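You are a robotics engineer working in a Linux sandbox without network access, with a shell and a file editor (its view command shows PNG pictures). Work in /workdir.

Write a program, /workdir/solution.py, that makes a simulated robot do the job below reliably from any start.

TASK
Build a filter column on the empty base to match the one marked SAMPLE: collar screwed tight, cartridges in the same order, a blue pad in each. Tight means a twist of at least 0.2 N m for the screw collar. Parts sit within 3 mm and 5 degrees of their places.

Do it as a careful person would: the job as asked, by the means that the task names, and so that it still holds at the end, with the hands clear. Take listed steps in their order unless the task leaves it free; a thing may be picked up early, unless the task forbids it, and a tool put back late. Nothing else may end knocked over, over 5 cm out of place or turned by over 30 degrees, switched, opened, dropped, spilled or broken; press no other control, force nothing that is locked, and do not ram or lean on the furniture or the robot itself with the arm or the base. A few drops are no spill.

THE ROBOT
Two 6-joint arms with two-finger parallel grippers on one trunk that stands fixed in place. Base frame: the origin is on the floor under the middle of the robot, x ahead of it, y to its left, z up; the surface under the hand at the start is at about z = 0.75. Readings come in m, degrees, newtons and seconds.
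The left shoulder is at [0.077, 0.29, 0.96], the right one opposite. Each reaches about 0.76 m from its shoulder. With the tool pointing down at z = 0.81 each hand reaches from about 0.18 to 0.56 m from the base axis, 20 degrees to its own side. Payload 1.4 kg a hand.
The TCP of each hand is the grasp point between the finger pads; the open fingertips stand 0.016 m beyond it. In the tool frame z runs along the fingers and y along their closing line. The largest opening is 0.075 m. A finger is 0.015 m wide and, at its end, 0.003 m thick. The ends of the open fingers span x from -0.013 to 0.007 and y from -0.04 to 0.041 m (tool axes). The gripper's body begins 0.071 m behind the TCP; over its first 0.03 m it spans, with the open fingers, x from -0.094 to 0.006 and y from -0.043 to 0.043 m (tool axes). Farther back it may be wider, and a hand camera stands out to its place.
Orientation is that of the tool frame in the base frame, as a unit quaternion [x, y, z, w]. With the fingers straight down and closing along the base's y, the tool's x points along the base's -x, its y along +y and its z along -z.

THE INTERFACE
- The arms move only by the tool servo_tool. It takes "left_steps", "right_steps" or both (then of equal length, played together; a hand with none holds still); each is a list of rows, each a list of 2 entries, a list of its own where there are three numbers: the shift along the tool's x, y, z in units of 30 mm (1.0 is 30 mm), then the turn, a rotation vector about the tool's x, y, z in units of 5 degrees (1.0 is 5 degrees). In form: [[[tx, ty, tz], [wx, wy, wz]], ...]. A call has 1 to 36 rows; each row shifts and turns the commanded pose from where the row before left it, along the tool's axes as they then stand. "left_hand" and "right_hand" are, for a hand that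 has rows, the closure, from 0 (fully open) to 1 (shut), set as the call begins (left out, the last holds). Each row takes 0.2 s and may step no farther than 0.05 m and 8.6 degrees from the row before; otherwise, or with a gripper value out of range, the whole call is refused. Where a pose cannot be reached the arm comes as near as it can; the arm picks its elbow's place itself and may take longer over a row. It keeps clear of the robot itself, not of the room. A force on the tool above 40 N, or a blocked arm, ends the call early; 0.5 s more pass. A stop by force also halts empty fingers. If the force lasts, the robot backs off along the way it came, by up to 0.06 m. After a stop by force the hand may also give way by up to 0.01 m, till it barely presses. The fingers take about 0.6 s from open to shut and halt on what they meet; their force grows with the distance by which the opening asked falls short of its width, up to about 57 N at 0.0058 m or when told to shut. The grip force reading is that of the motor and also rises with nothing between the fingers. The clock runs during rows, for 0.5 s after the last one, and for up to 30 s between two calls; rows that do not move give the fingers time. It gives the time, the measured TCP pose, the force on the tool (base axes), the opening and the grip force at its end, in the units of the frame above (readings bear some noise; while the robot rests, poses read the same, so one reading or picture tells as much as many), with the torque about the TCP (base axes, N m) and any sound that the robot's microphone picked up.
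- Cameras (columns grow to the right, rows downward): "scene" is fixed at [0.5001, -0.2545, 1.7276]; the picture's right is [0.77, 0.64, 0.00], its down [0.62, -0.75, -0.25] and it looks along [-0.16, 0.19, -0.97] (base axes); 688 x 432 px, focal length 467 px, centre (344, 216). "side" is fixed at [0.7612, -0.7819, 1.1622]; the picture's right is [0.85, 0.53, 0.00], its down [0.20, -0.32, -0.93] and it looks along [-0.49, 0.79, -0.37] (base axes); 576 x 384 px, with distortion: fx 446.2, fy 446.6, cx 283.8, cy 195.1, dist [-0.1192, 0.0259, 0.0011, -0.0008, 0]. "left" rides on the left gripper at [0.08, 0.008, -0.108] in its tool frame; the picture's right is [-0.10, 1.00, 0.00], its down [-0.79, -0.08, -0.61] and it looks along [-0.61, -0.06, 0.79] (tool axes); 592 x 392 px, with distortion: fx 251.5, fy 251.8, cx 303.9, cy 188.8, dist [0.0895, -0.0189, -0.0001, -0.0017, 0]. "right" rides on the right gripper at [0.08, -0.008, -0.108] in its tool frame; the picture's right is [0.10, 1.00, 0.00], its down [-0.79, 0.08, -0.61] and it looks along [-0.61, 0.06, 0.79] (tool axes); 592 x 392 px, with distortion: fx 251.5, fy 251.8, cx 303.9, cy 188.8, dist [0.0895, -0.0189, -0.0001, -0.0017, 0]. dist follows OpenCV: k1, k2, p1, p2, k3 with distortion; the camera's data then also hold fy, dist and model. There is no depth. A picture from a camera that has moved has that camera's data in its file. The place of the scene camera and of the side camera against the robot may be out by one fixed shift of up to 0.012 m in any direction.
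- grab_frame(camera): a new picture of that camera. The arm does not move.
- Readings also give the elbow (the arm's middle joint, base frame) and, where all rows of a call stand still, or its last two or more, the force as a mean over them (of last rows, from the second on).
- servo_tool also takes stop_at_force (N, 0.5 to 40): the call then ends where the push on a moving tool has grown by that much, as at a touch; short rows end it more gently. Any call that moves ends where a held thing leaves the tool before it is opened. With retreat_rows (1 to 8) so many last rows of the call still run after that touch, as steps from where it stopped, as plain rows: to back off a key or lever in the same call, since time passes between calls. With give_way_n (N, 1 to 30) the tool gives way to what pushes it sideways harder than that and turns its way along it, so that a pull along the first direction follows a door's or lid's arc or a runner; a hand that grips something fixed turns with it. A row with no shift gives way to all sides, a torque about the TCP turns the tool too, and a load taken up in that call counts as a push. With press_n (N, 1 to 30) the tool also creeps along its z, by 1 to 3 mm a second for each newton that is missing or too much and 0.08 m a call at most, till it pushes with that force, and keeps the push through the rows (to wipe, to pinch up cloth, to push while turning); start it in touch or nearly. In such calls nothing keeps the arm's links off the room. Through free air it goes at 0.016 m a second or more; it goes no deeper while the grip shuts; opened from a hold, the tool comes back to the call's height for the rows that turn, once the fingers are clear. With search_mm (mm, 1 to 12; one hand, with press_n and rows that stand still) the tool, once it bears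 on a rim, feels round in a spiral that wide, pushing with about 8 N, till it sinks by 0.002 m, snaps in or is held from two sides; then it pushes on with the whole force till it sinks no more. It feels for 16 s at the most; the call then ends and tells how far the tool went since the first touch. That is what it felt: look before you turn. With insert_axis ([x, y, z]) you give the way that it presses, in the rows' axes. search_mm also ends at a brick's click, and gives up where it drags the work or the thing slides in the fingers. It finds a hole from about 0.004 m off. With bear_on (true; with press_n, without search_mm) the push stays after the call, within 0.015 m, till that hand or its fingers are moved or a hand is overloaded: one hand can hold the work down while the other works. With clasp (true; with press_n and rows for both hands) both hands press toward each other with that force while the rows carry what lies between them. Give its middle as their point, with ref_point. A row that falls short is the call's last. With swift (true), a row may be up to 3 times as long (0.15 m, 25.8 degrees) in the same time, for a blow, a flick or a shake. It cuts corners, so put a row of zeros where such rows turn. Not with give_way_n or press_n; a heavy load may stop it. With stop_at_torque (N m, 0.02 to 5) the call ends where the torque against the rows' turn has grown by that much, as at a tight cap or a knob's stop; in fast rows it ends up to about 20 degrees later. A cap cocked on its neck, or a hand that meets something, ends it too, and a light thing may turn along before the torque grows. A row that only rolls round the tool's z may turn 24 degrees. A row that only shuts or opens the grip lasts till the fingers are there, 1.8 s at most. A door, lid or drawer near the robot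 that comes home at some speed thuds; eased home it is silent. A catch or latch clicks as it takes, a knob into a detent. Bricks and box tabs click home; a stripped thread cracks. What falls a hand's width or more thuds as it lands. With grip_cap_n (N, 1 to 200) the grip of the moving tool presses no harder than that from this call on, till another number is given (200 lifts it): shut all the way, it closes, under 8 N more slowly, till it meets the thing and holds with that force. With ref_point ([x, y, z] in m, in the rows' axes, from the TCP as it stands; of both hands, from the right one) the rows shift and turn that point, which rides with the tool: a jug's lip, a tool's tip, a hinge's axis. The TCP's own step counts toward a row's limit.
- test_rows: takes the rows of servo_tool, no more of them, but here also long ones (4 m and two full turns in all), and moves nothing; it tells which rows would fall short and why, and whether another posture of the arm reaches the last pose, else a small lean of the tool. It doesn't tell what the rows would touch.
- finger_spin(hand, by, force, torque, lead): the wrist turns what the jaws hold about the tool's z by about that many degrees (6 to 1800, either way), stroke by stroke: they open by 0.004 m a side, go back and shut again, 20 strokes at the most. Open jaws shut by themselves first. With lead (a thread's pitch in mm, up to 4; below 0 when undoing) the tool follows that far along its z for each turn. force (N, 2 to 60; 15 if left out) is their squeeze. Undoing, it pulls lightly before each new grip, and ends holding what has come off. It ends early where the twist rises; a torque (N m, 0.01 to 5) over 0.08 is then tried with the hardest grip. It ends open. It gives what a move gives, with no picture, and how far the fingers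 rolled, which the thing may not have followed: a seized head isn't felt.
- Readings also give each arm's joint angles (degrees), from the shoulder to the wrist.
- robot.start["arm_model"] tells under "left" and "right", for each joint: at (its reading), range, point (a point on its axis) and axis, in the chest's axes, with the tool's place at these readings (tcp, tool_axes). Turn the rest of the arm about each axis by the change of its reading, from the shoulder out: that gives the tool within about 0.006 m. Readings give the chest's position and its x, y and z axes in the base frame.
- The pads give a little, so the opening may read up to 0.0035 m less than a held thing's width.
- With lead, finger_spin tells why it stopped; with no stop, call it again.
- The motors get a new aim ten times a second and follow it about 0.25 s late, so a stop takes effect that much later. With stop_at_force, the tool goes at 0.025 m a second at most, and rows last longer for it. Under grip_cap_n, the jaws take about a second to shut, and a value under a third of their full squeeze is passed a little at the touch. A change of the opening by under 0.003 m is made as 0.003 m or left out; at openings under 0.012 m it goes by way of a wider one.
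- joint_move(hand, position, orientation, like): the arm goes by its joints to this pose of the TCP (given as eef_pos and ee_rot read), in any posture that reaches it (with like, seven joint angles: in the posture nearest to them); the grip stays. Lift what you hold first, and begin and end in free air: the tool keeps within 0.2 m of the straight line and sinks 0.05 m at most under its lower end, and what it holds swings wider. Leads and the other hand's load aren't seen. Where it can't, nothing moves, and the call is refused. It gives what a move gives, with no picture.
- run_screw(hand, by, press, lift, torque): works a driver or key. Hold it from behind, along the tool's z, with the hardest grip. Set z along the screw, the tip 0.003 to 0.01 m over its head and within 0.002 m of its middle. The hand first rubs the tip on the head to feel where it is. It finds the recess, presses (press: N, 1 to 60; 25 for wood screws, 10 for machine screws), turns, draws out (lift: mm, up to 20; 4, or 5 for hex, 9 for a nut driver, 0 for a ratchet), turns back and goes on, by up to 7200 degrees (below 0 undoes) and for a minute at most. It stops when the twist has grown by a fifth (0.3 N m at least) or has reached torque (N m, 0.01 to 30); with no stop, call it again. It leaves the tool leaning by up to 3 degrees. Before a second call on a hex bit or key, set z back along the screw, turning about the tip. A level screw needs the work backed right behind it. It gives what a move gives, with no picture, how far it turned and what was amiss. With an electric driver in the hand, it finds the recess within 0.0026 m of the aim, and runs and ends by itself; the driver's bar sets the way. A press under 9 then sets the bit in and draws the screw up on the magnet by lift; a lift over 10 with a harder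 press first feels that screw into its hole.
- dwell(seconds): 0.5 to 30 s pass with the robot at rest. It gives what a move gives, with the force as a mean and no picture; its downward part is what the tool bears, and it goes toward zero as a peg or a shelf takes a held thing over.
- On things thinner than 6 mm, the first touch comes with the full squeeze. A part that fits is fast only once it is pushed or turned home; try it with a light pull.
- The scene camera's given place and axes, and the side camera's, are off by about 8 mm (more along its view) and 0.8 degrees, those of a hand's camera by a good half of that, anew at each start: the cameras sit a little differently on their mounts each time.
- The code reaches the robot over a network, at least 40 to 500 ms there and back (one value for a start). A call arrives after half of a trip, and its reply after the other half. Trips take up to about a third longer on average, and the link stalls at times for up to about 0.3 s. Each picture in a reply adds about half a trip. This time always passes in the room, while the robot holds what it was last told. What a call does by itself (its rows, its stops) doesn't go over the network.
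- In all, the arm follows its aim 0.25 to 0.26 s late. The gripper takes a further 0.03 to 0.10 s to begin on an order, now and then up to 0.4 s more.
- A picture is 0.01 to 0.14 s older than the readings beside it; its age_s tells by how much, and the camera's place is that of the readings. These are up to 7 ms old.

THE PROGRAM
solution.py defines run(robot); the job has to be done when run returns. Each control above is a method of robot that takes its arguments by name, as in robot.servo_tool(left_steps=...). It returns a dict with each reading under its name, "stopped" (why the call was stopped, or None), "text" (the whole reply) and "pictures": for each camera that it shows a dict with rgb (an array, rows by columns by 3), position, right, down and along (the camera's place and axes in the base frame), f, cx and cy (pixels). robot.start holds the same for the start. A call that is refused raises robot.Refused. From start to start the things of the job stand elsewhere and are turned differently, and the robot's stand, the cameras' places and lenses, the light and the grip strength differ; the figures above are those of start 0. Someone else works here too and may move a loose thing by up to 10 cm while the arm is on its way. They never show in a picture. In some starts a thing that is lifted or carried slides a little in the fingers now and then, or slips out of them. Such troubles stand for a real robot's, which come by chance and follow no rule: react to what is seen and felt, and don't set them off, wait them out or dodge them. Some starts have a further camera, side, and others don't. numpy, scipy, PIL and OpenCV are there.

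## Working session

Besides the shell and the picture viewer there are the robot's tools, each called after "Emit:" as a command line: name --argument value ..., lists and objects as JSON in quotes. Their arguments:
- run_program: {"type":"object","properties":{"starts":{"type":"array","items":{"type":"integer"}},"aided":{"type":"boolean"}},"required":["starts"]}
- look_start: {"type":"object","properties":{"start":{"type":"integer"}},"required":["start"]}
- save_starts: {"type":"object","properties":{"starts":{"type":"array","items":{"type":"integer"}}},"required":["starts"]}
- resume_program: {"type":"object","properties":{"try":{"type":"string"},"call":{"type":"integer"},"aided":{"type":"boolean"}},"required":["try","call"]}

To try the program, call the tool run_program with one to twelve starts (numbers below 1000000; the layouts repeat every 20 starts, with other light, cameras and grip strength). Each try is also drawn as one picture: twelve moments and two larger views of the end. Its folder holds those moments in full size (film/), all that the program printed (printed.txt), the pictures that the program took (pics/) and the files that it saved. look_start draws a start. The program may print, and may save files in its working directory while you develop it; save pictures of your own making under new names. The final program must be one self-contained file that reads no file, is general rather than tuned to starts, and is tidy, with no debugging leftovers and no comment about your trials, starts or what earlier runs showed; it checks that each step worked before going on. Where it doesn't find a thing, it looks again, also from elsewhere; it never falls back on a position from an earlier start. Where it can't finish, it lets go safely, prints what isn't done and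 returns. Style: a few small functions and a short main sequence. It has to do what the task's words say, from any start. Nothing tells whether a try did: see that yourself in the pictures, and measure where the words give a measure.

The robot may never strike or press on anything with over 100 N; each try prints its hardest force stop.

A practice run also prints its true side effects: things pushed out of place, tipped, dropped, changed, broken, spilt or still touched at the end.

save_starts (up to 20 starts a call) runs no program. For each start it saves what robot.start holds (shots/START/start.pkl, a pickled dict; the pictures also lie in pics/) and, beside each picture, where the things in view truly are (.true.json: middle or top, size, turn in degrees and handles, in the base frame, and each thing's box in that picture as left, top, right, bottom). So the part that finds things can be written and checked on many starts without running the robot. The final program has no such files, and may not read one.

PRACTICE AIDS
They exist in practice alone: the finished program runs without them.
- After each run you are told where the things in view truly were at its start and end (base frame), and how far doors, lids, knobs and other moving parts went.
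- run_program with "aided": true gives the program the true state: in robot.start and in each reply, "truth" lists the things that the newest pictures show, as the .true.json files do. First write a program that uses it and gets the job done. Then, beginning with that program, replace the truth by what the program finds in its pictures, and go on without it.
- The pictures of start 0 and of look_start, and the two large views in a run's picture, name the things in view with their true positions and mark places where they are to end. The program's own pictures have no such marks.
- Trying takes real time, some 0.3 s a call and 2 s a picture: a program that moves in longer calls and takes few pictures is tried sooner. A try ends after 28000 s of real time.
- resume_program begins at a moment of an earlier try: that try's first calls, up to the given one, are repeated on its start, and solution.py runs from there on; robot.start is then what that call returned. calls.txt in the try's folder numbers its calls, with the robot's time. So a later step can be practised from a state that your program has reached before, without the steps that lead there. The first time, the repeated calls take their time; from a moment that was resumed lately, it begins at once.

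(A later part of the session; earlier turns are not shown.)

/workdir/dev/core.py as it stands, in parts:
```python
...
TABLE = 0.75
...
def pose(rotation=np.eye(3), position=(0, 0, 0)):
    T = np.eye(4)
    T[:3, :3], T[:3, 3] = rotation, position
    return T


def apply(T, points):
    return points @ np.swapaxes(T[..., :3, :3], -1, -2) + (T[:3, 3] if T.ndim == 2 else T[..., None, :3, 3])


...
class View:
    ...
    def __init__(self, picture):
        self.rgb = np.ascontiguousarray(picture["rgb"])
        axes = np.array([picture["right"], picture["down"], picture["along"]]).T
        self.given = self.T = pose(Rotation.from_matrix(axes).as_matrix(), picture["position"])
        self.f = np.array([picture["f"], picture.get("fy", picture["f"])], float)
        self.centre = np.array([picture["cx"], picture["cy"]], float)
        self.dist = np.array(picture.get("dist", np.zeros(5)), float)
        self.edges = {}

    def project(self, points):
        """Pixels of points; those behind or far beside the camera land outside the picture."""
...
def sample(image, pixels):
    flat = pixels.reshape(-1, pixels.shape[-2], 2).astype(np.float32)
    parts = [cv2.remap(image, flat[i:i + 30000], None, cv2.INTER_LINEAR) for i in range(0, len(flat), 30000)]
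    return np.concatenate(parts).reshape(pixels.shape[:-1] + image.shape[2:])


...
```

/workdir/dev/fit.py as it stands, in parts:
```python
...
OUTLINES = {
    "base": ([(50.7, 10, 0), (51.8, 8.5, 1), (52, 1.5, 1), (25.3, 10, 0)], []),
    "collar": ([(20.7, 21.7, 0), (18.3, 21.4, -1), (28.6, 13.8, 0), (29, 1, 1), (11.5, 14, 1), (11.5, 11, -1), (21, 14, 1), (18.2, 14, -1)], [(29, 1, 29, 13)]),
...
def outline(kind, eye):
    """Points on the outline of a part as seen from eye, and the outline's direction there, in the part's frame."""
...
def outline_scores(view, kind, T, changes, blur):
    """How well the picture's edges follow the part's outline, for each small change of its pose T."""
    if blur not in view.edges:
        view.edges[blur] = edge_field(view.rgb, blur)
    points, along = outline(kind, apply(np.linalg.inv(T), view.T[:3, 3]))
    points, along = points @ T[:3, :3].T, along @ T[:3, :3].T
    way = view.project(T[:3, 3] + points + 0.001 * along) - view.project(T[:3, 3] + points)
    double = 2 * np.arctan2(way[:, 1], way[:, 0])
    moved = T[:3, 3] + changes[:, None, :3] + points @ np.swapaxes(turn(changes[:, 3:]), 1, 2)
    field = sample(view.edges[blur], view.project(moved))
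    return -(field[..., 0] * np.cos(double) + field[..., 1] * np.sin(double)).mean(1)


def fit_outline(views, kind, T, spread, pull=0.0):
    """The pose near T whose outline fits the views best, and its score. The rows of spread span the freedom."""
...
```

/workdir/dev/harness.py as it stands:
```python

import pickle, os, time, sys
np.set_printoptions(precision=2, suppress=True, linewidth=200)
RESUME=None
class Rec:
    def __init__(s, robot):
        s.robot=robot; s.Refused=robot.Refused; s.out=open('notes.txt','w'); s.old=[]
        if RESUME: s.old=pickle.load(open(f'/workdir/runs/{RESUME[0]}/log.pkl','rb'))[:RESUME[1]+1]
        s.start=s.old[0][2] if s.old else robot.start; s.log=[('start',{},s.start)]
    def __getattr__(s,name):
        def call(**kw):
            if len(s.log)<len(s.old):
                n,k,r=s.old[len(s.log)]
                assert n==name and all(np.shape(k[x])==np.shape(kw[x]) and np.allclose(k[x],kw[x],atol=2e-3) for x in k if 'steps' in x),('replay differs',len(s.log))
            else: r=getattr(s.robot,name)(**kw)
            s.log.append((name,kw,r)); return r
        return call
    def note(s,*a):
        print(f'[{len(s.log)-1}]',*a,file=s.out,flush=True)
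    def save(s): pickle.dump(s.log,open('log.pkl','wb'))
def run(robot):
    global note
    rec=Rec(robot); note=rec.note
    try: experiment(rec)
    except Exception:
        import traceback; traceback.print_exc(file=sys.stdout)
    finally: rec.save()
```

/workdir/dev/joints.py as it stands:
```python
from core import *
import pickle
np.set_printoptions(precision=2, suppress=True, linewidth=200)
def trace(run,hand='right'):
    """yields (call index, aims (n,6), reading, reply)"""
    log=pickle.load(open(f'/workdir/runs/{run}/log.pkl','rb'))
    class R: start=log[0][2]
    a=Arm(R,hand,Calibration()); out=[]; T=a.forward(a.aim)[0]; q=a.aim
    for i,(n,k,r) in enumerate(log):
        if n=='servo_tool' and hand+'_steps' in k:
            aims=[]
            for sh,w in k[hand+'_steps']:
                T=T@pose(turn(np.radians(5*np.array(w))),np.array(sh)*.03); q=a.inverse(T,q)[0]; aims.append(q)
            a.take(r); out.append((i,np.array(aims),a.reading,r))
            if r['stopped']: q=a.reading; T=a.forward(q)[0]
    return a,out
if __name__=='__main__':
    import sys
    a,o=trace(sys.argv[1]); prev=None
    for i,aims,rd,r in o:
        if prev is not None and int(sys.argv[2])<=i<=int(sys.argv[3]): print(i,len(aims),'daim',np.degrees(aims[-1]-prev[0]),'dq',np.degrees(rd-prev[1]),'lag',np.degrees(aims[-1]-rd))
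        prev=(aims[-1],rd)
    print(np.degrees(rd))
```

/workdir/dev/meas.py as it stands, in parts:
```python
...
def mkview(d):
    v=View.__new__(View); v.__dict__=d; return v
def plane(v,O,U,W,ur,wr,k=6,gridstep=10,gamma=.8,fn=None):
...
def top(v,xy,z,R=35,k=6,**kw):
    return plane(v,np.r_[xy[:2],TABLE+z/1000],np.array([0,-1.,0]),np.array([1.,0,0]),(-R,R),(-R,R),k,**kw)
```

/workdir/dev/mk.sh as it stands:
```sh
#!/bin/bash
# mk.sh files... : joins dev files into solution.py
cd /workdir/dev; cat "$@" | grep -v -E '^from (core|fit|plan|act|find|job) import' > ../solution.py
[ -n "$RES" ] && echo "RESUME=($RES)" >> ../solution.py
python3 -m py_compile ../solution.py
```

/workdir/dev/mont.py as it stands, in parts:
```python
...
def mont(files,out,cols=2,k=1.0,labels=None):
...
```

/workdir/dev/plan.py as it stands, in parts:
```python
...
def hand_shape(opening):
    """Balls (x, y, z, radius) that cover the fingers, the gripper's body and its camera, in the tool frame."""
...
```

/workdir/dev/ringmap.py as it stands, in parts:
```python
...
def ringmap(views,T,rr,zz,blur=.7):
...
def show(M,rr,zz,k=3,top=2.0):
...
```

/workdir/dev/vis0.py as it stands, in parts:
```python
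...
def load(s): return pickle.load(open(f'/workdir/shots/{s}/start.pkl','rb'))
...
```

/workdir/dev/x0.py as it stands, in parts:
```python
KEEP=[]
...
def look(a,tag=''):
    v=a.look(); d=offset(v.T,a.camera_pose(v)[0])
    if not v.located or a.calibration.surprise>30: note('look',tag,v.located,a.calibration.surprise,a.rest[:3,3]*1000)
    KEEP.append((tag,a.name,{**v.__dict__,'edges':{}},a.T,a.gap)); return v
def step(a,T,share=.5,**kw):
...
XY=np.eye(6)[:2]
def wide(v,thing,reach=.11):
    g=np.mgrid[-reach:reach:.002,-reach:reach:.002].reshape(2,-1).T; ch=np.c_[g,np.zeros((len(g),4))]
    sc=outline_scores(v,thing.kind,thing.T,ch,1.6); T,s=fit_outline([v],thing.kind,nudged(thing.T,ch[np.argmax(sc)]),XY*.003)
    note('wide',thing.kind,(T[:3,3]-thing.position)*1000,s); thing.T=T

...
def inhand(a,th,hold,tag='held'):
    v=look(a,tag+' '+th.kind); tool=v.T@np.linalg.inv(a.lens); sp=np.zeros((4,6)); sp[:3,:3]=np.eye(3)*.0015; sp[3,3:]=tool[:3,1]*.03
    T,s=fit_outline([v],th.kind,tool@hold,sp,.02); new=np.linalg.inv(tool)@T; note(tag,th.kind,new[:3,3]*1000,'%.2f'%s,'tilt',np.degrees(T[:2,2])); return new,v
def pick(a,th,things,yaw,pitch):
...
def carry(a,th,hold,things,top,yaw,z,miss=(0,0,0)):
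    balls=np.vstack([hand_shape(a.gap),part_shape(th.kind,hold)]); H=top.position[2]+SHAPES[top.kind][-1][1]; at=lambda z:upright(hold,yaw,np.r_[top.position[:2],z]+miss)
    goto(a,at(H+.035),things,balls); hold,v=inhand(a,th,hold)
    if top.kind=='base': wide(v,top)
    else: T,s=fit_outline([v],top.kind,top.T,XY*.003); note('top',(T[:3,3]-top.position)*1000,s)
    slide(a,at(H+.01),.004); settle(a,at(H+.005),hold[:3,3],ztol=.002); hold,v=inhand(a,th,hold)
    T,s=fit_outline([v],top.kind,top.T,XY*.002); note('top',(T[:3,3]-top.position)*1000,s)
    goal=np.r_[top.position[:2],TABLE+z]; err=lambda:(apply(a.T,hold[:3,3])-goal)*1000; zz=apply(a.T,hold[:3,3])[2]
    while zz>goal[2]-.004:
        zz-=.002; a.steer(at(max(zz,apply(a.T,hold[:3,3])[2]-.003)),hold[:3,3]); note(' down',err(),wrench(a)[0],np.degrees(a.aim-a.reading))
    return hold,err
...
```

Emit:
run_program --starts '[0]'

```text
start 0: the program ran to its end; ended at 86 s after 46 calls; force stops 0; side effects: col collar is still touched; picture: runs/009_start0/film.png
truly, at the start (base frame, m): column base middle [0.541, -0.086, 0.778], turned 68.0 degrees; quartz cartridge middle [0.351, -0.353, 0.772], turned 175.0 degrees; strainer pad middle [0.42, -0.079, 0.754], turned -40.0 degrees; carbon cartridge middle [0.406, -0.158, 0.772], turned -71.0 degrees; strainer pad middle [0.397, 0.012, 0.754], turned -170.0 degrees; porcelain cartridge middle [0.5, -0.211, 0.772], turned 151.0 degrees; strainer pad middle [0.362, 0.249, 0.754], turned -1.0 degrees; granite cartridge middle [0.38, -0.257, 0.772], turned 110.0 degrees; strainer pad middle [0.391, 0.125, 0.754], turned 50.0 degrees; filling hopper middle [0.316, 0.109, 0.769], turned -104.0 degrees; dust cover middle [0.437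, -0.379, 0.762], turned 11.0 degrees; screw collar middle [0.322, -0.116, 0.761], turned -96.0 degrees; sample column middle [0.482, 0.254, 0.88], turned -116.0 degrees
truly, at the end (base frame, m): column base middle [0.541, -0.086, 0.778], turned 68.0 degrees; quartz cartridge middle [0.351, -0.353, 0.772], turned 175.0 degrees; strainer pad middle [0.42, -0.079, 0.754], turned -40.0 degrees; carbon cartridge middle [0.406, -0.158, 0.772], turned -71.0 degrees; strainer pad middle [0.397, 0.012, 0.754], turned -170.0 degrees; porcelain cartridge middle [0.5, -0.211, 0.772], turned 151.0 degrees; strainer pad middle [0.362, 0.249, 0.754], turned -1.0 degrees; granite cartridge middle [0.38, -0.257, 0.772], turned 110.0 degrees; strainer pad middle [0.391, 0.125, 0.754], turned 50.0 degrees; filling hopper middle [0.316, 0.109, 0.769], turned -104.0 degrees; dust cover middle [0.437, -0.379, 0.762], turned 11.0 degrees; screw collar middle [0.542, -0.083, 0.854], turned -66.0 degrees; small bag middle [0.7, -0.217, 0.753], turned -94.0 degrees; one-pin jumper connector middle [0.741, -0.148, 0.751], turned 103.0 degrees; three-pin jumper connector middle [0.762, -0.137, 0.751], turned 91.0 degrees; two-pin jumper connector middle [0.78, -0.147, 0.751], turned 82.0 degrees
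truly, parts that move: lamp button slides from 0 (shut) to 3 (open) mm: -0 at the start, -0 to -0 on the way, -0 at the end
Traceback (most recent call last):
  File "solution.py", line 634, in run
    try: experiment(rec)
         ~~~~~~~~~~^^^^^
  File "solution.py", line 724, in experiment
    hold=pick(R,collar,things,30,P); hold,err=carry(R,collar,hold,things,base,60,.048); pt=hold[:3,3]
                                              ~~~~~^^^^^^^^^^^^^^^^^^^^^^^^^^^^^^^^^^^
  File "solution.py", line 706, in carry
    slide(a,at(H+.01),.004); settle(a,at(H+.005),hold[:3,3],ztol=.002); hold,v=inhand(a,th,hold)
    ~~~~~^^^^^^^^^^^^^^^^^^
  File "solution.py", line 661, in slide
    s=a.follow(a.line(T,stp),opening)
  File "solution.py", line 418, in follow
    return self.send(self.aims_for(path), opening)
                     ~~~~~~~~~~~~~^^^^^^
  File "solution.py", line 392, in aims_for
    for step in np.diff(np.vstack([self.q, path]), axis=0):
                        ~~~~~~~~~^^^^^^^^^^^^^^^^
ValueError: all the input array dimensions except for the concatenation axis must match exactly, but along dimension 1, the array at index 0 has size 6 and the array at index 1 has size 1
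```

```bash
cd /workdir/runs/; cat 009*/notes.txt | cut -c1-130
```

```text
[19] wide base [12.77  4.37  0.  ] 1.1440362922549236
[21] wide base [ 0.46 -1.35  0.  ] 0.7945750087782635
[23] wide base [0.01 0.25 0.  ] 0.7810831179568344
[25] wide collar [11.66  2.17  0.  ] 2.2764522525243764
[27] wide collar [-0.29 -0.54  0.  ] 2.3304770690953105
[30] settle 2 [ 0.11  0.54 -2.07] [-0.54  0.04  0.37]
[39] settle 8 [-0.14 -0.45  1.14] [-0.28  0.42 -0.17]
[41] grip 0 0.0568 26.6 None
[41] expected [ 7.94  0.42 20.79]
[42] gripped collar [ 8.    1.08 20.17] 1.75 tilt [0.32 0.24]
[44] held collar [ 8.02  1.02 20.13] 1.65 tilt [0.18 0.29]
[46] held collar [ 7.64  1.1  20.06] 1.44 tilt [-0.4  -0.47]
[46] wide base [88.93 20.43  0.  ] 0.41841435879159056
```

```bash
cd /workdir/dev; python3 - <<'EOF'
from t_fit import *
K=pickle.load(open('../runs/009_start0/keep.pkl','rb'))
mont([k[2]['rgb'][::-1,::-1,::-1].copy() for k in (K[-1],K[7])],'/tmp/m.png',2,1.2)
EOF
```

```text
(no output)
```

View /tmp/m.png

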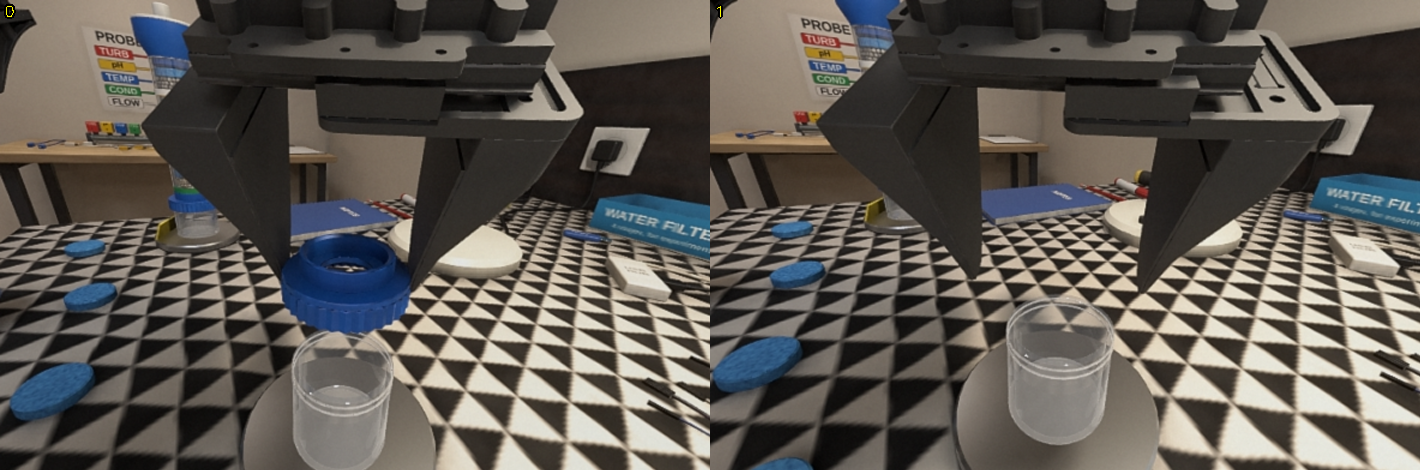

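```bash
cd /workdir/dev; cat > t1.py <<'EOF'
from ringmap import *
out=[]
for run,xy in (('009',(.554,-.082)),('007',(.554,-.082))):
    K=pickle.load(open(f'../runs/{run}_start0/keep.pkl','rb')); V=[mkview(k[2]) for k in K if k[0]=='base']
    T,s=fit_outline(V,'base',pose(position=[*xy,TABLE]),XY(.003)); print(T[:3,3],s)
    if run=='009': V.append(mkview(K[-1][2]))
    rr=np.arange(20,31,.125); zz=np.arange(42,60,.125); out.append(show(ringmap(V,T,rr,zz,.5),rr,zz,k=4,top=1.6))
cv2.imwrite('/tmp/m.png',np.hstack(out))
EOF
python3 t1.py
```

```text
[ 0.554 -0.083  0.75 ] 0.7675224678105016
[ 0.554 -0.082  0.75 ] 0.8008341707100363
```

View /tmp/m.png

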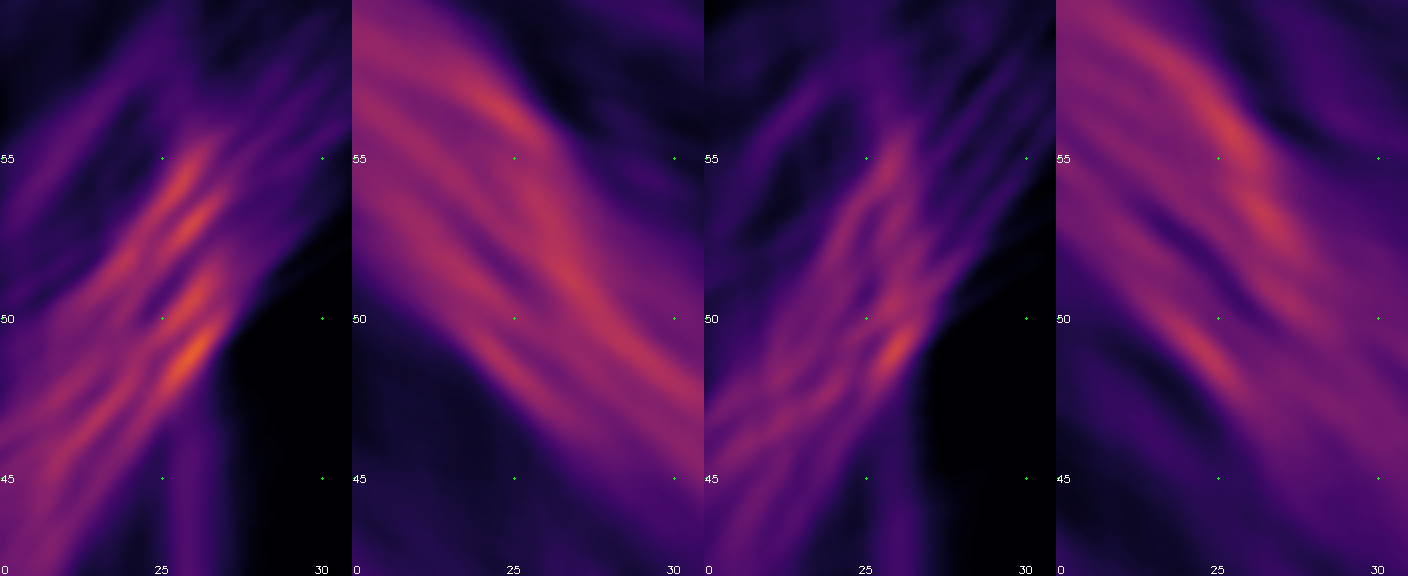

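```bash
cd /workdir/dev; python3 - <<'EOF'
s=open('fit.py').read()
s=s.replace('''(52, 1.5, 1), (25.3, 10, 0)], []),''','''(52, 1.5, 1), (25.3, 10, 0), (26, 49, 1), (26, 53, 1), (25, 56.3, -1)], [(25.4, 12, 25.4, 46)]),''')
s=s.replace('''    field = sample(view.edges[blur], view.project(moved))
    return -(field[..., 0] * np.cos(double) + field[..., 1] * np.sin(double)).mean(1)''','''    pixels = view.project(moved)
    field, shown = sample(view.edges[blur], pixels), sample(view.shown, pixels)
    return -(shown * (field[..., 0] * np.cos(double) + field[..., 1] * np.sin(double))).sum(1) / np.maximum(shown.sum(1), 0.5 * len(points))''')
open('fit.py','w').write(s)
s=open('core.py').read()
s=s.replace('''        self.edges = {}
''','''        self.edges, self.shown = {}, np.ones(self.rgb.shape[:2], np.float32)

    def hide(self, points):
        """Leaves out the part of the picture that the hull of these points covers."""
        cv2.fillConvexPoly(self.shown, cv2.convexHull(self.project(points).round().astype(np.int32)), 0)
''')
open('core.py','w').write(s)
s=open('meas.py').read()
s=s.replace("v.__dict__=d; return v","v.__dict__=d; d.setdefault('shown',np.ones(v.rgb.shape[:2],np.float32)); return v")
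open('meas.py','w').write(s)
s=open('x0.py').read()
s=s.replace("    KEEP.append(","""    b=hand_shape(a.gap); tool=v.T@np.linalg.inv(a.lens); f=b[b[:,3]==0][:,:3]
    for side in (-1,1): v.hide(apply(tool,f[f[:,1]*side>0]))
    v.hide(apply(tool,np.r_[f[f[:,2]<-.05],f[f[:,2]<-.05]-[0,0,.04]]))
    KEEP.append(""")
s=s.replace("if top.kind=='base': wide(v,top)","if top.kind=='base': wide(v,top,.01)")
s=s.replace("'tilt',np.degrees(T[:2,2])); return new,v","'tilt',np.degrees(T[:2,2])); v.hide(apply(T,outline(th.kind,apply(np.linalg.inv(T),v.T[:3,3]))[0])); return new,v")
s=s.replace("'edges':{}}","'edges':{},'shown':v.shown.copy()}")
open('x0.py','w').write(s)
EOF
./mk.sh core.py fit.py plan.py harness.py x0.py e8.py
```

```text
(no output)
```

Emit:
run_program --starts '[0]'

```text
start 0: the program ran to its end; ended at 288 s after 186 calls; force stops 0; side effects: col quartz is still touched; picture: runs/010_start0/film.png
truly, at the start (base frame, m): column base middle [0.541, -0.086, 0.778], turned 68.0 degrees; quartz cartridge middle [0.351, -0.353, 0.772], turned 175.0 degrees; strainer pad middle [0.42, -0.079, 0.754], turned -40.0 degrees; carbon cartridge middle [0.406, -0.158, 0.772], turned -71.0 degrees; strainer pad middle [0.397, 0.012, 0.754], turned -170.0 degrees; porcelain cartridge middle [0.5, -0.211, 0.772], turned 151.0 degrees; strainer pad middle [0.362, 0.249, 0.754], turned -1.0 degrees; granite cartridge middle [0.38, -0.257, 0.772], turned 110.0 degrees; strainer pad middle [0.391, 0.125, 0.754], turned 50.0 degrees; filling hopper middle [0.316, 0.109, 0.769], turned -104.0 degrees; dust cover middle [0.437, -0.379, 0.762], turned 11.0 degrees; screw collar middle [0.322, -0.116, 0.761], turned -96.0 degrees; sample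 column middle [0.482, 0.254, 0.88], turned -116.0 degrees
truly, at the end (base frame, m): column base middle [0.542, -0.086, 0.778], turned 65.0 degrees; quartz cartridge middle [0.544, -0.085, 0.836], turned -168.0 degrees; strainer pad middle [0.42, -0.079, 0.754], turned -40.0 degrees; carbon cartridge middle [0.406, -0.158, 0.772], turned -71.0 degrees; strainer pad middle [0.397, 0.012, 0.754], turned -170.0 degrees; porcelain cartridge middle [0.5, -0.211, 0.772], turned 151.0 degrees; strainer pad middle [0.362, 0.249, 0.754], turned -1.0 degrees; granite cartridge middle [0.38, -0.257, 0.772], turned 110.0 degrees; strainer pad middle [0.391, 0.125, 0.754], turned 50.0 degrees; filling hopper middle [0.316, 0.109, 0.769], turned -104.0 degrees; dust cover middle [0.437, -0.379, 0.762], turned 11.0 degrees; screw collar middle [0.542, -0.086, 0.807], turned 112.0 degrees; small bag middle [0.7, -0.217, 0.753], turned -94.0 degrees; one-pin jumper connector middle [0.741, -0.148, 0.751], turned 103.0 degrees; three-pin jumper connector middle [0.762, -0.137, 0.751], turned 91.0 degrees; two-pin jumper connector middle [0.78, -0.147, 0.751], turned 82.0 degrees
truly, parts that move: lamp button slides from 0 (shut) to 3 (open) mm: -0 at the start, -0 to -0 on the way, -0 at the end
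Traceback (most recent call last):
  File "solution.py", line 639, in run
    try: experiment(rec)
         ~~~~~~~~~~^^^^^
  File "solution.py", line 748, in experiment
    hold=pick(R,c1,things,0,P); hold,err=carry(R,c1,hold,things,collar,25,.060); push(R,hold,err,(5,10,15,20,0))
                                                                                 ~~~~^^^^^^^^^^^^^^^^^^^^^^^^^^^
  File "solution.py", line 722, in push
    a.press([a.q]*5,hold[:3,3],F); note(' push',F,err(),wrench(a)[0],a.reply['stopped'],a.reply['text'].count('ound'))
    ~~~~~~~^^^^^^^^^^^^^^^^^^^^^^
  File "solution.py", line 454, in press
    return self.send(aims + strain)
           ~~~~~~~~~^^^^^^^^^^^^^^^
  File "solution.py", line 385, in send
    self.take(self.robot.servo_tool(**{self.name + "_steps": self.rows(part)}, **options))
              ~~~~~~~~~~~~~~~~~~~~~^^^^^^^^^^^^^^^^^^^^^^^^^^^^^^^^^^^^^^^^^^^^^^^^^^^^^^
  File "solution.py", line 630, in call
    else: r=getattr(s.robot,name)(**kw)
            ~~~~~~~~~~~~~~~~~~~~~^^^^^^
Refused: row 1 steps farther than a row can; nothing moved
```

```bash
cd /workdir/runs/; tail -n +12 010*/notes.txt | cut -c1-110 | sed 's/  */ /g'
```

```text
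[40] held collar [ 5.96 1.18 18.49] 1.46 tilt [-0.19 0.38]
[40] wide base [ 0.12 -0.14 0. ] 1.4858214198430553
[47] settle 6 [-0.3 -0.02 1.61] [ 0.04 -0.01 0.07]
[48] held collar [ 6.35 1.06 18.21] 1.44 tilt [0.16 0.34]
[48] top [-0.01 0.01 0. ] 1.3890855621960447
[49] down [ 0.6 1.53 16.21] [-7. -1.5 1.3] [-0.29 1.06 0.47 -1.15 -0.42 -0.33]
[50] down [-0.61 0.26 12.74] [-7.5 -1.6 1.3] [-0.18 1.09 0.4 0.47 0.58 -0.3 ]
[51] down [-2.33 -1.06 8.08] [-6.2 -2.1 2.1] [-0.22 1.09 0.32 -0.91 0.4 -0.41]
[52] down [-1.49 -1.13 6.93] [-4.2 -1.2 2.2] [-0.24 1.22 0.33 -1.44 -0.43 -0.34]
[53] down [-1.61 -0.92 3.4 ] [-3.4 -1. 2.9] [-0.16 1.17 0.31 -1.81 -0.25 -0.24]
[54] down [-1.64 -0.67 3.25] [-7.5 -1.8 3.1] [-0.23 1.24 0.57 -2.59 -0.62 -0.17]
[55] down [-1.49 -0.95 3.21] [-6.1 -2.1 4.9] [-0.16 1.72 0.37 -3.04 -0.33 -0.3 ]
[56] down [-1.37 -0.99 3.11] [-6.1 -2. 5.5] [-0.16 2.17 0.41 -3.76 -0.5 -0.29]
[57] down [-1.31 -0.61 2.9 ] [-12.2 -4.1 6. ] [-0.19 2.58 0.48 -4.44 -0.68 -0.32]
[58] down [-1.59 0.37 2.7 ] [-13.9 -5.4 7.5] [-0.28 3.01 0.48 -5.04 -0.44 -0.26]
[60] turn 40 [-2.29 -0.62 2.74] [6.8 1.7 4.2] [ 0.09 -0.04 0.11] [-2.38 1.22 1.69] None
[61] turn 20 [-1.61 0.42 2.55] [ 1.7 -1.4 0.9] [ 0.19 -0.1 0.11] [0.44 1.52 1.72] None
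[62] turn 0 [-1.28 0.84 2.38] [-10.1 -5.8 4.7] [ 0.25 -0.22 0.11] [0.82 1.44 1.7 ] None
[63] turn -20 [-0.79 1.66 2.15] [-11.1 -8.3 4.4] [ 0.44 -0.32 0.11] [0.21 1.44 1.21] None
[64] turn -40 [0.46 1.84 2.19] [-10.6 -8. 3. ] [ 0.24 -0.01 0.1 ] [1.24 0.96 1.74] None
[66] grip 0.075 0.0747 0.0 None
[68] collar [ 0.1 -0.3 49.86] 1.656058120017022 base [ 0.17 -0.14 0. ] 0.9296628982917317
[72] settle 4 [ 0.77 -1.13 -1.49] [-0.75 -0.16 -1.24]
[73] grip 0 0.057 26.9 None
[75] turn 40 [-1.26 -0.44 -0.05] [9. 2.3 3.8] [0.02 0.05 0.13] [-1.38 1.12 1.93] None
[76] turn 20 [-1.23 0.04 0.14] [6.4 1.3 2.1] [ 0.13 -0.12 0.11] [0.83 1.17 1.61] None
[77] turn 0 [-0.82 0.92 -0.53] [-9.2 -5.6 4.7] [ 0.14 -0.16 0.09] [0.61 1.46 1.89] None
[78] turn -20 [-0.14 1.26 -0.57] [-8.5 -5.6 4.9] [-0.02 0.03 0.14] [1.88 1.19 2.15] None
[79] turn -40 [ 1.07 1.83 -0.38] [-9.5 -7.2 3.3] [0.13 0.05 0.09] [1.31 1.19 1.94] None
[81] grip 0.075 0.075 0.1 None
[83] collar [-0.01 -0.27 48.98] 1.5924832333072387 base [-0.83 -1.92 0. ] 0.8204628376129177
[87] settle 4 [ 0.51 0.08 -0.75] [-1.34 -0.01 -0.63]
[88] grip 0 0.0568 26.5 None
[90] turn 40 [-1.94 -0.41 0.28] [8.3 2.6 3.4] [ 0.03 -0.1 0.15] [-1.56 0.91 2.02] None
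[91] turn 20 [-2.25 0.48 0.2 ] [11.7 3.3 2.7] [-0.07 0.17 0.08] [1.01 1.08 1.84] None
[92] turn 0 [-1.34 0.71 -0.15] [-9.4 -5.1 4.1] [ 0.03 -0.15 0.1 ] [1.27 1.23 2.08] None
[93] turn -20 [-0.77 0.6 -0.45] [-7.7 -5.4 3.8] [-0.16 0.13 0.14] [1.82 1.16 2.41] None
[94] turn -40 [0.08 1.51 0.08] [-8.8 -6.9 3.3] [-0.19 0.21 0.15] [1.91 0.86 2.61] None
[96] grip 0.075 0.0747 0.0 None
[98] collar [ 1.07 1.59 48.21] 1.6893344896095108 base [ 0.24 -1.23 0. ] 0.7000474417245552
[101] settle 3 [-0.19 -0.55 -0.55] [-1.32 -0.17 -1.53]
[102] grip 0 0.0573 25.7 None
[104] turn 40 [-2.43 -0.86 -0.6 ] [8.1 2.7 4.9] [-0.03 -0.04 0.13] [-1.54 0.84 1.41] None
[105] turn 20 [-2.43 -0.77 -0.72] [9.7 3.8 3.8] [-0.1 0.07 0.14] [0.65 1.42 2.09] None
[106] turn 0 [-1.87 0.61 -0.89] [-9.1 -5.2 4. ] [-0.09 -0.07 0.14] [1.42 1.38 2.19] None
[107] turn -20 [-1.1 1.26 -1.27] [-9.3 -5.3 4.9] [-0.09 0.05 0.13] [1.81 1.57 2.5 ] None
[108] turn -40 [-0.15 2.97 -1.01] [-10. -6.5 2.7] [-0.13 0.22 0.11] [1.93 1.26 2.62] None
[110] grip 0.075 0.075 0.0 None
[112] collar [ 1.43 2.8 47.2 ] 1.676894396747074 base [1.57 3.1 0. ] 0.9026907690069769
[116] settle 4 [ 0.22 -0.61 -0.76] [ 0.25 -0.32 -0.57]
[117] grip 0 0.057 26.0 None
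[119] turn 40 [-3.39 -2.52 -4.46] [ 4.3 -0.7 17.2] [ 0.16 -0.22 0.12] [-1.6 1.03 1.98] None
[120] turn 20 [-3.92 -2.14 -4.64] [ 3.9 -0.6 16.4] [ 0.19 -0.09 0.12] [-0.03 0.78 1.69] None
[121] turn 0 [-3. -1.61 -5.3 ] [-4.7 -3.2 19.6] [ 0.15 -0.25 0.11] [-0.49 1.2 2.03] None
[122] turn -20 [-2.35 -0.56 -5.85] [-4.6 -3.1 19. ] [ 0.24 -0.21 0.04] [-0.25 1.22 2.12] None
[123] turn -40 [-1.19 1.45 -5.8 ] [-6. -3.7 19.2] [ 0.21 -0.22 0.07] [-0.54 0.8 1.92] None
[125] grip 0.075 0.075 0.1 None
[127] collar [ 0.02 -0.57 46.49] 1.6179910134278797 base [ 0.01 -0.31 0. ] 0.8522185874358651
[131] settle 4 [ 1.21 -0.73 -2.34] [-0.91 -0.07 -0.7 ]
[132] grip 0 0.0564 27.0 None
[134] turn 40 [-1.66 -1.87 -5.82] [ 4.2 1.2 16.2] [ 0.22 -0.28 0.12] [-1.75 1.08 1.98] None
[135] turn 20 [-1.07 -1.5 -5.95] [-3.2 -3.1 13.6] [ 0.29 -0.29 0.36] [0.51 1.81 2.96] None
[136] turn 0 [ -0.2 -1.66 -10.38] [-3.7 -5. 16.1] [ 0.26 -0.24 0.57] [0.49 1.06 4.58] None
[138] grip 0.075 0.075 0.0 None
[139] grip 0.075 0.075 0.1 None
[142] placed collar [-0.91 0.28 0.58] 2.272487598181406
[143] wide base [-4.81 0.58 0. ] 0.6198169263348845
[145] wide cartridge [13.63 1.93 0. ] 1.504332076331659
[147] wide cartridge [-0.31 -0.24 0. ] 1.4547148692010088
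[148] settle 0 [-0.47 0.48 0.9 ] [0.13 0.28 0. ]
[156] settle 7 [ 0.36 -0. 0.19] [-0.24 -0.45 0.64]
[158] grip 0 0.0412 15.8 None
[158] expected [16.7 0.46 28.89]
[159] gripped cartridge [15.87 0.94 29.93] 1.46 tilt [0.46 0.09]
[161] held cartridge [15.69 0.94 30.19] 1.33 tilt [ 0.53 -0.13]
[163] held cartridge [15.84 1. 30.4 ] 1.19 tilt [1.69 0.43]
[163] top [ 4.23 -0.52 0. ] 2.335464142632778
[172] settle 8 [1.7 0.15 1.21] [-0.89 -0.4 -0.48]
[173] held cartridge [14.36 1.02 32.16] 1.20 tilt [0.43 0.82]
[173] top [ 4.23 -0.61 0. ] 1.9316300673829152
[174] down [ 2.88 0.41 13.04] [-0.3 -0.6 2. ] [-0.24 1. 0.66 1.13 -0.49 0.2 ]
[175] down [-0.86 -1.47 9.92] [-0.7 -0.3 2.2] [-0.19 1.07 0.75 0.73 -0.64 0.17]
[176] down [-1.93 -1.63 6.63] [-3.4 -0.8 2.4] [-0.24 1.17 0.65 -0.92 -1.05 0.12]
[177] down [-0.72 0.22 6.56] [-1.5 -0.7 2.9] [-0.23 1.46 0.51 -1.02 -0.87 0.17]
[178] down [1.04 0.83 6.67] [-1. -0.3 4. ] [-0.22 1.8 0.6 -1.06 0.36 0.25]
[179] down [1.55 1.22 6.6 ] [-4.6 -2.5 4.6] [-0.23 2.1 0.69 0.64 0.48 0.24]
[180] down [1.44 1.13 6.39] [-5. -2.5 5. ] [-0.26 2.45 0.65 0.96 0.49 0.13]
[181] down [1.65 1.31 6.19] [-8.3 -3.3 6.2] [-0.25 2.73 0.74 1.19 0.67 0.22]
[182] down [1.9 0.93 6.1 ] [-6.5 -2.4 6.7] [-0.2 3.05 0.76 1.51 0.86 0.26]
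[183] push 5 [0.9 0.93 5.74] [-3.2 -1.6 8.4] None 0
[184] push 10 [1.91 0. 3.48] [ 0.5 -0.1 11.5] None 0
[185] push 15 [10.54 1.27 -2.19] [0.6 0.1 1.1] stopped in row 5 (right hand): the arm was blocked; the comma
```

```bash
cd /workdir/dev; python3 - <<'EOF'
from t_fit import *
K=pickle.load(open('../runs/010_start0/keep.pkl','rb'))
mont([k[2]['rgb'][::-1,::-1,::-1][60:392,120:460].copy() for k in K[-12:]],'/tmp/m.png',4,1.1,[k[0] for k in K[-12:]])
L=pickle.load(open('../runs/010_start0/log.pkl','rb')); print(L[185][2]['stopped']); print(L[185][2]['text'][:300])
EOF
ls ../runs/010_start0/film
```

```text
stopped in row 5 (right hand): the arm was blocked; the commanded pose is now the measured one
t: 287.7
left_eef_pos: [0.2257, 0.5025, 0.9306]
left_ee_rot: [-0.411, 0.893, 0.084, 0.16]
left_contact_force: [-0.3, 0.7, -0.5]
left_torque: [0.0, 0.01, 0.04]
left_finger_gap: 0.075
left_finger_force: 0.0
left_joint angles: [-50.0, -10.9, 0.0, 125.7, 44.4, 90.9, -0.7]
left_elbow: [0.041, 0.277, 1.21
00_0s.png
01_17s.png
02_39s.png
03_64s.png
04_83s.png
05_100s.png
06_125s.png
07_149s.png
08_175s.png
09_212s.png
10_250s.png
11_288s.png
```

View /tmp/m.png

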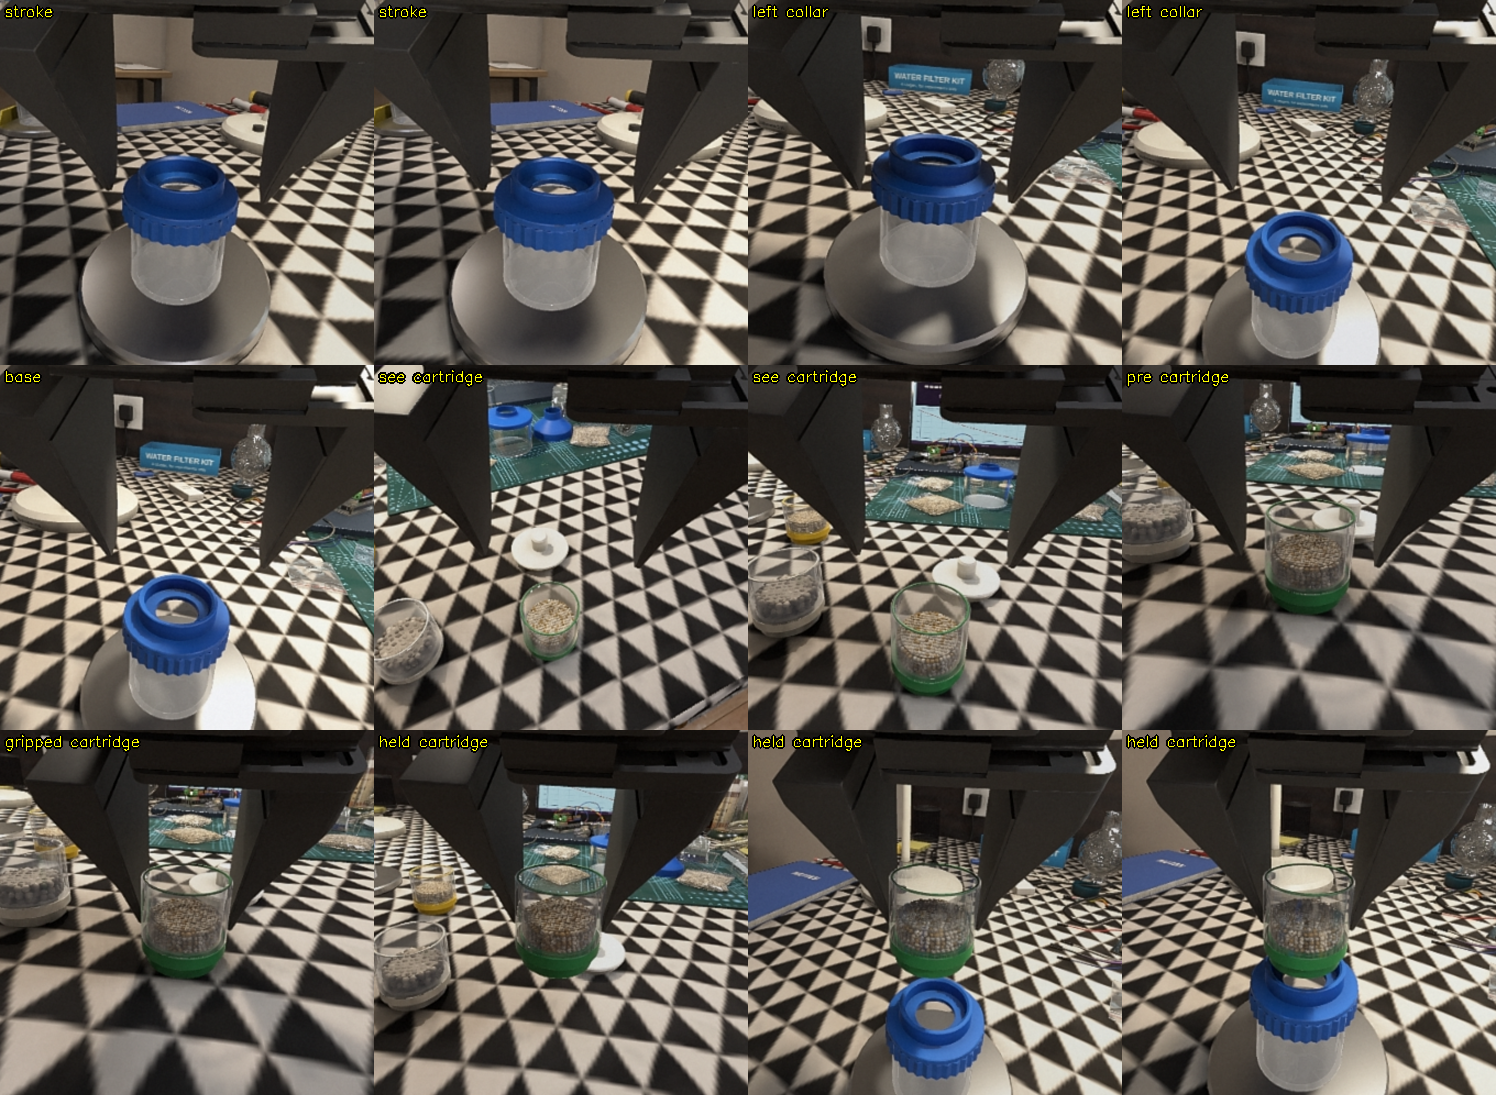

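```bash
cd /workdir/dev; cat > t1.py <<'EOF'
from ringmap import *
K=pickle.load(open(f'../runs/010_start0/keep.pkl','rb')); V=[mkview(k[2]) for k in K if k[0] in('see cartridge','pre cartridge')]+[mkview(K[5][2]),mkview(K[4][2]),mkview(K[0][2])]
T,s=fit_outline(V[:3],'cartridge',pose(position=[.364,-.351,TABLE]),XY(.003)); print(T[:3,3],s)
rr=np.arange(13,25,.125); zz=np.arange(-2,47,.125); a=show(ringmap(V[:3],T,rr,zz,.6),rr,zz,k=2,top=2.5)
ims=[side(v,T[:2,3],(-30,30),(-5,50),k=8,r=.0205,gridstep=5) for v in V[1:3]]
c=np.zeros((max(a.shape[0],880),900,3),np.uint8); c[:a.shape[0],:a.shape[1]]=a; c[:440,400:880]=ims[0]; c[440:880,400:880]=ims[1]
cv2.imwrite('/tmp/m.png',c)
EOF
python3 t1.py; python3 joints.py 010_start0 164 177 | sed 's/  */ /g'; python3 joints.py 010_start0 41 53 | sed 's/  */ /g'
```

```text
[ 0.364 -0.351  0.75 ] 1.4168690464439073
164 7 daim [-0.24 0.54 8.46 -9.65 -0.03 -0.04] dq [-0.17 1.08 5.57 -6.87 0.02 0.05] lag [-0.09 1.14 1.03 -1.57 0.25 0.23]
165 2 daim [ 0. 0.24 -0.15 -1.07 0.44 0. ] dq [ 0.11 0.37 -0.12 -1.18 0.25 0.12] lag [-0.2 1.01 1. -1.46 0.44 0.11]
166 2 daim [-0. -2.05 -0.12 2.28 0.55 -0. ] dq [ 0.01 -0.05 0.13 -0.02 0.33 -0.08] lag [-0.2 -0.99 0.75 0.83 0.66 0.19]
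167 2 daim [ 0. -0.31 -0. 0.26 0.22 0. ] dq [ 0.07 -0.01 0. 0.15 0.61 0.06] lag [-0.28 -1.29 0.75 0.95 0.27 0.13]
168 2 daim [ 0.04 -0.3 0. 0.12 -0.84 -0. ] dq [-0.07 -0.03 0.23 0. -0.22 -0.14] lag [-0.17 -1.56 0.51 1.07 -0.35 0.27]
169 2 daim [-0. -0.38 -0. -1.78 -0.46 -0. ] dq [ 0.03 -0.04 0.02 0.02 0.01 0.03] lag [-0.2 -1.9 0.49 -0.73 -0.83 0.24]
170 2 daim [ 0. -0.36 0. -0.31 -0.37 0. ] dq [ 0.05 -0.29 -0.11 0.08 -0.26 0.09] lag [-0.25 -1.97 0.6 -1.12 -0.94 0.15]
171 2 daim [ 0.01 0.93 0. -0.26 1.44 -0. ] dq [-0.07 -0.09 0.2 -0.68 0.08 -0.11] lag [-0.17 -0.95 0.4 -0.7 0.43 0.26]
172 2 daim [0. 1.91 0. 1.47 0. 0. ] dq [ 0.08 0.22 -0.3 0.28 0.38 0.13] lag [-0.26 0.75 0.7 0.49 0.05 0.13]
174 2 daim [ 0.02 0.25 -0. 0.8 -0.72 0. ] dq [ 0. -0.01 0.04 0.16 -0.18 -0.07] lag [-0.24 1. 0.66 1.13 -0.49 0.2 ]
175 2 daim [ 0. 0.31 -0. 0.51 -0.26 -0. ] dq [-0.05 0.25 -0.09 0.9 -0.11 0.02] lag [-0.19 1.07 0.75 0.73 -0.64 0.17]
176 2 daim [-0. 0.42 -0. -1.79 -0.32 -0. ] dq [ 0.05 0.31 0.1 -0.15 0.09 0.05] lag [-0.24 1.17 0.65 -0.92 -1.05 0.12]
177 2 daim [ 0. 0.3 0. -0.7 -0.23 0. ] dq [-0.01 0.02 0.15 -0.6 -0.4 -0.05] lag [-0.23 1.46 0.51 -1.02 -0.87 0.17]
[23.73 46.4 74.71 29.8 90.78 0.38]
41 8 daim [-0.21 2.33 4.5 -5.87 -0.33 -0.55] dq [-0.17 2.37 2.61 -4.14 -0.8 -0.95] lag [-0.44 1.57 0.49 -0.59 -0.85 -0.87]
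42 2 daim [ 0.2 0.47 -0. -0.67 1.34 0.43] dq [ 0.02 0.66 0.08 -0.29 0.19 -0.03] lag [-0.26 1.38 0.41 -0.97 0.3 -0.41]
43 2 daim [ 0.02 -2.59 0. -0.44 0.2 0. ] dq [-0.01 -0.17 0.46 -0.88 0.13 -0.09] lag [-0.23 -1.04 -0.05 -0.53 0.37 -0.31]
44 2 daim [-0. -0.5 -0. 1.14 -0.83 -0. ] dq [-0.04 0.06 -0.05 -0.01 -0.11 0.09] lag [-0.19 -1.6 -0. 0.62 -0.35 -0.4 ]
45 2 daim [-0. -0.53 -0. 0.21 -0.26 -0. ] dq [ 0.01 -0. -0.14 0.4 0.02 -0.14] lag [-0.21 -2.13 0.14 0.43 -0.63 -0.27]
46 2 daim [-0. -0.47 -0. -1.07 -0.28 -0. ] dq [-0.01 -0.22 -0.12 0.09 -0.13 0.16] lag [-0.2 -2.38 0.26 -0.73 -0.78 -0.43]
47 2 daim [ 0. -0.19 -0. -0.2 -0.14 0. ] dq [-0.01 -0.34 0.04 -0.02 -0.18 -0.08] lag [-0.19 -2.23 0.22 -0.91 -0.73 -0.35]
49 2 daim [ 0. 3.4 0. -0.34 0.29 0. ] dq [ 0.1 0.1 -0.25 -0.1 -0.02 -0.01] lag [-0.29 1.06 0.47 -1.15 -0.42 -0.33]
50 2 daim [ 0.05 0.36 -0. 1.79 1.18 -0. ] dq [-0.06 0.33 0.06 0.18 0.18 -0.03] lag [-0.18 1.09 0.4 0.47 0.58 -0.3 ]
51 2 daim [ 0. 0.42 -0. -1.36 0.17 0. ] dq [0.04 0.43 0.09 0.02 0.35 0.1 ] lag [-0.22 1.09 0.32 -0.91 0.4 -0.41]
52 2 daim [-0. 0.29 -0. -0.77 -0.84 -0. ] dq [ 0.02 0.16 -0.01 -0.24 -0.01 -0.07] lag [-0.24 1.22 0.33 -1.44 -0.43 -0.34]
53 2 daim [ 0. 0.38 0. -0.66 -0.2 0. ] dq [-0.08 0.43 0.02 -0.29 -0.37 -0.1 ] lag [-0.16 1.17 0.31 -1.81 -0.25 -0.24]
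[23.73 46.4 74.71 29.8 90.78 0.38]
```

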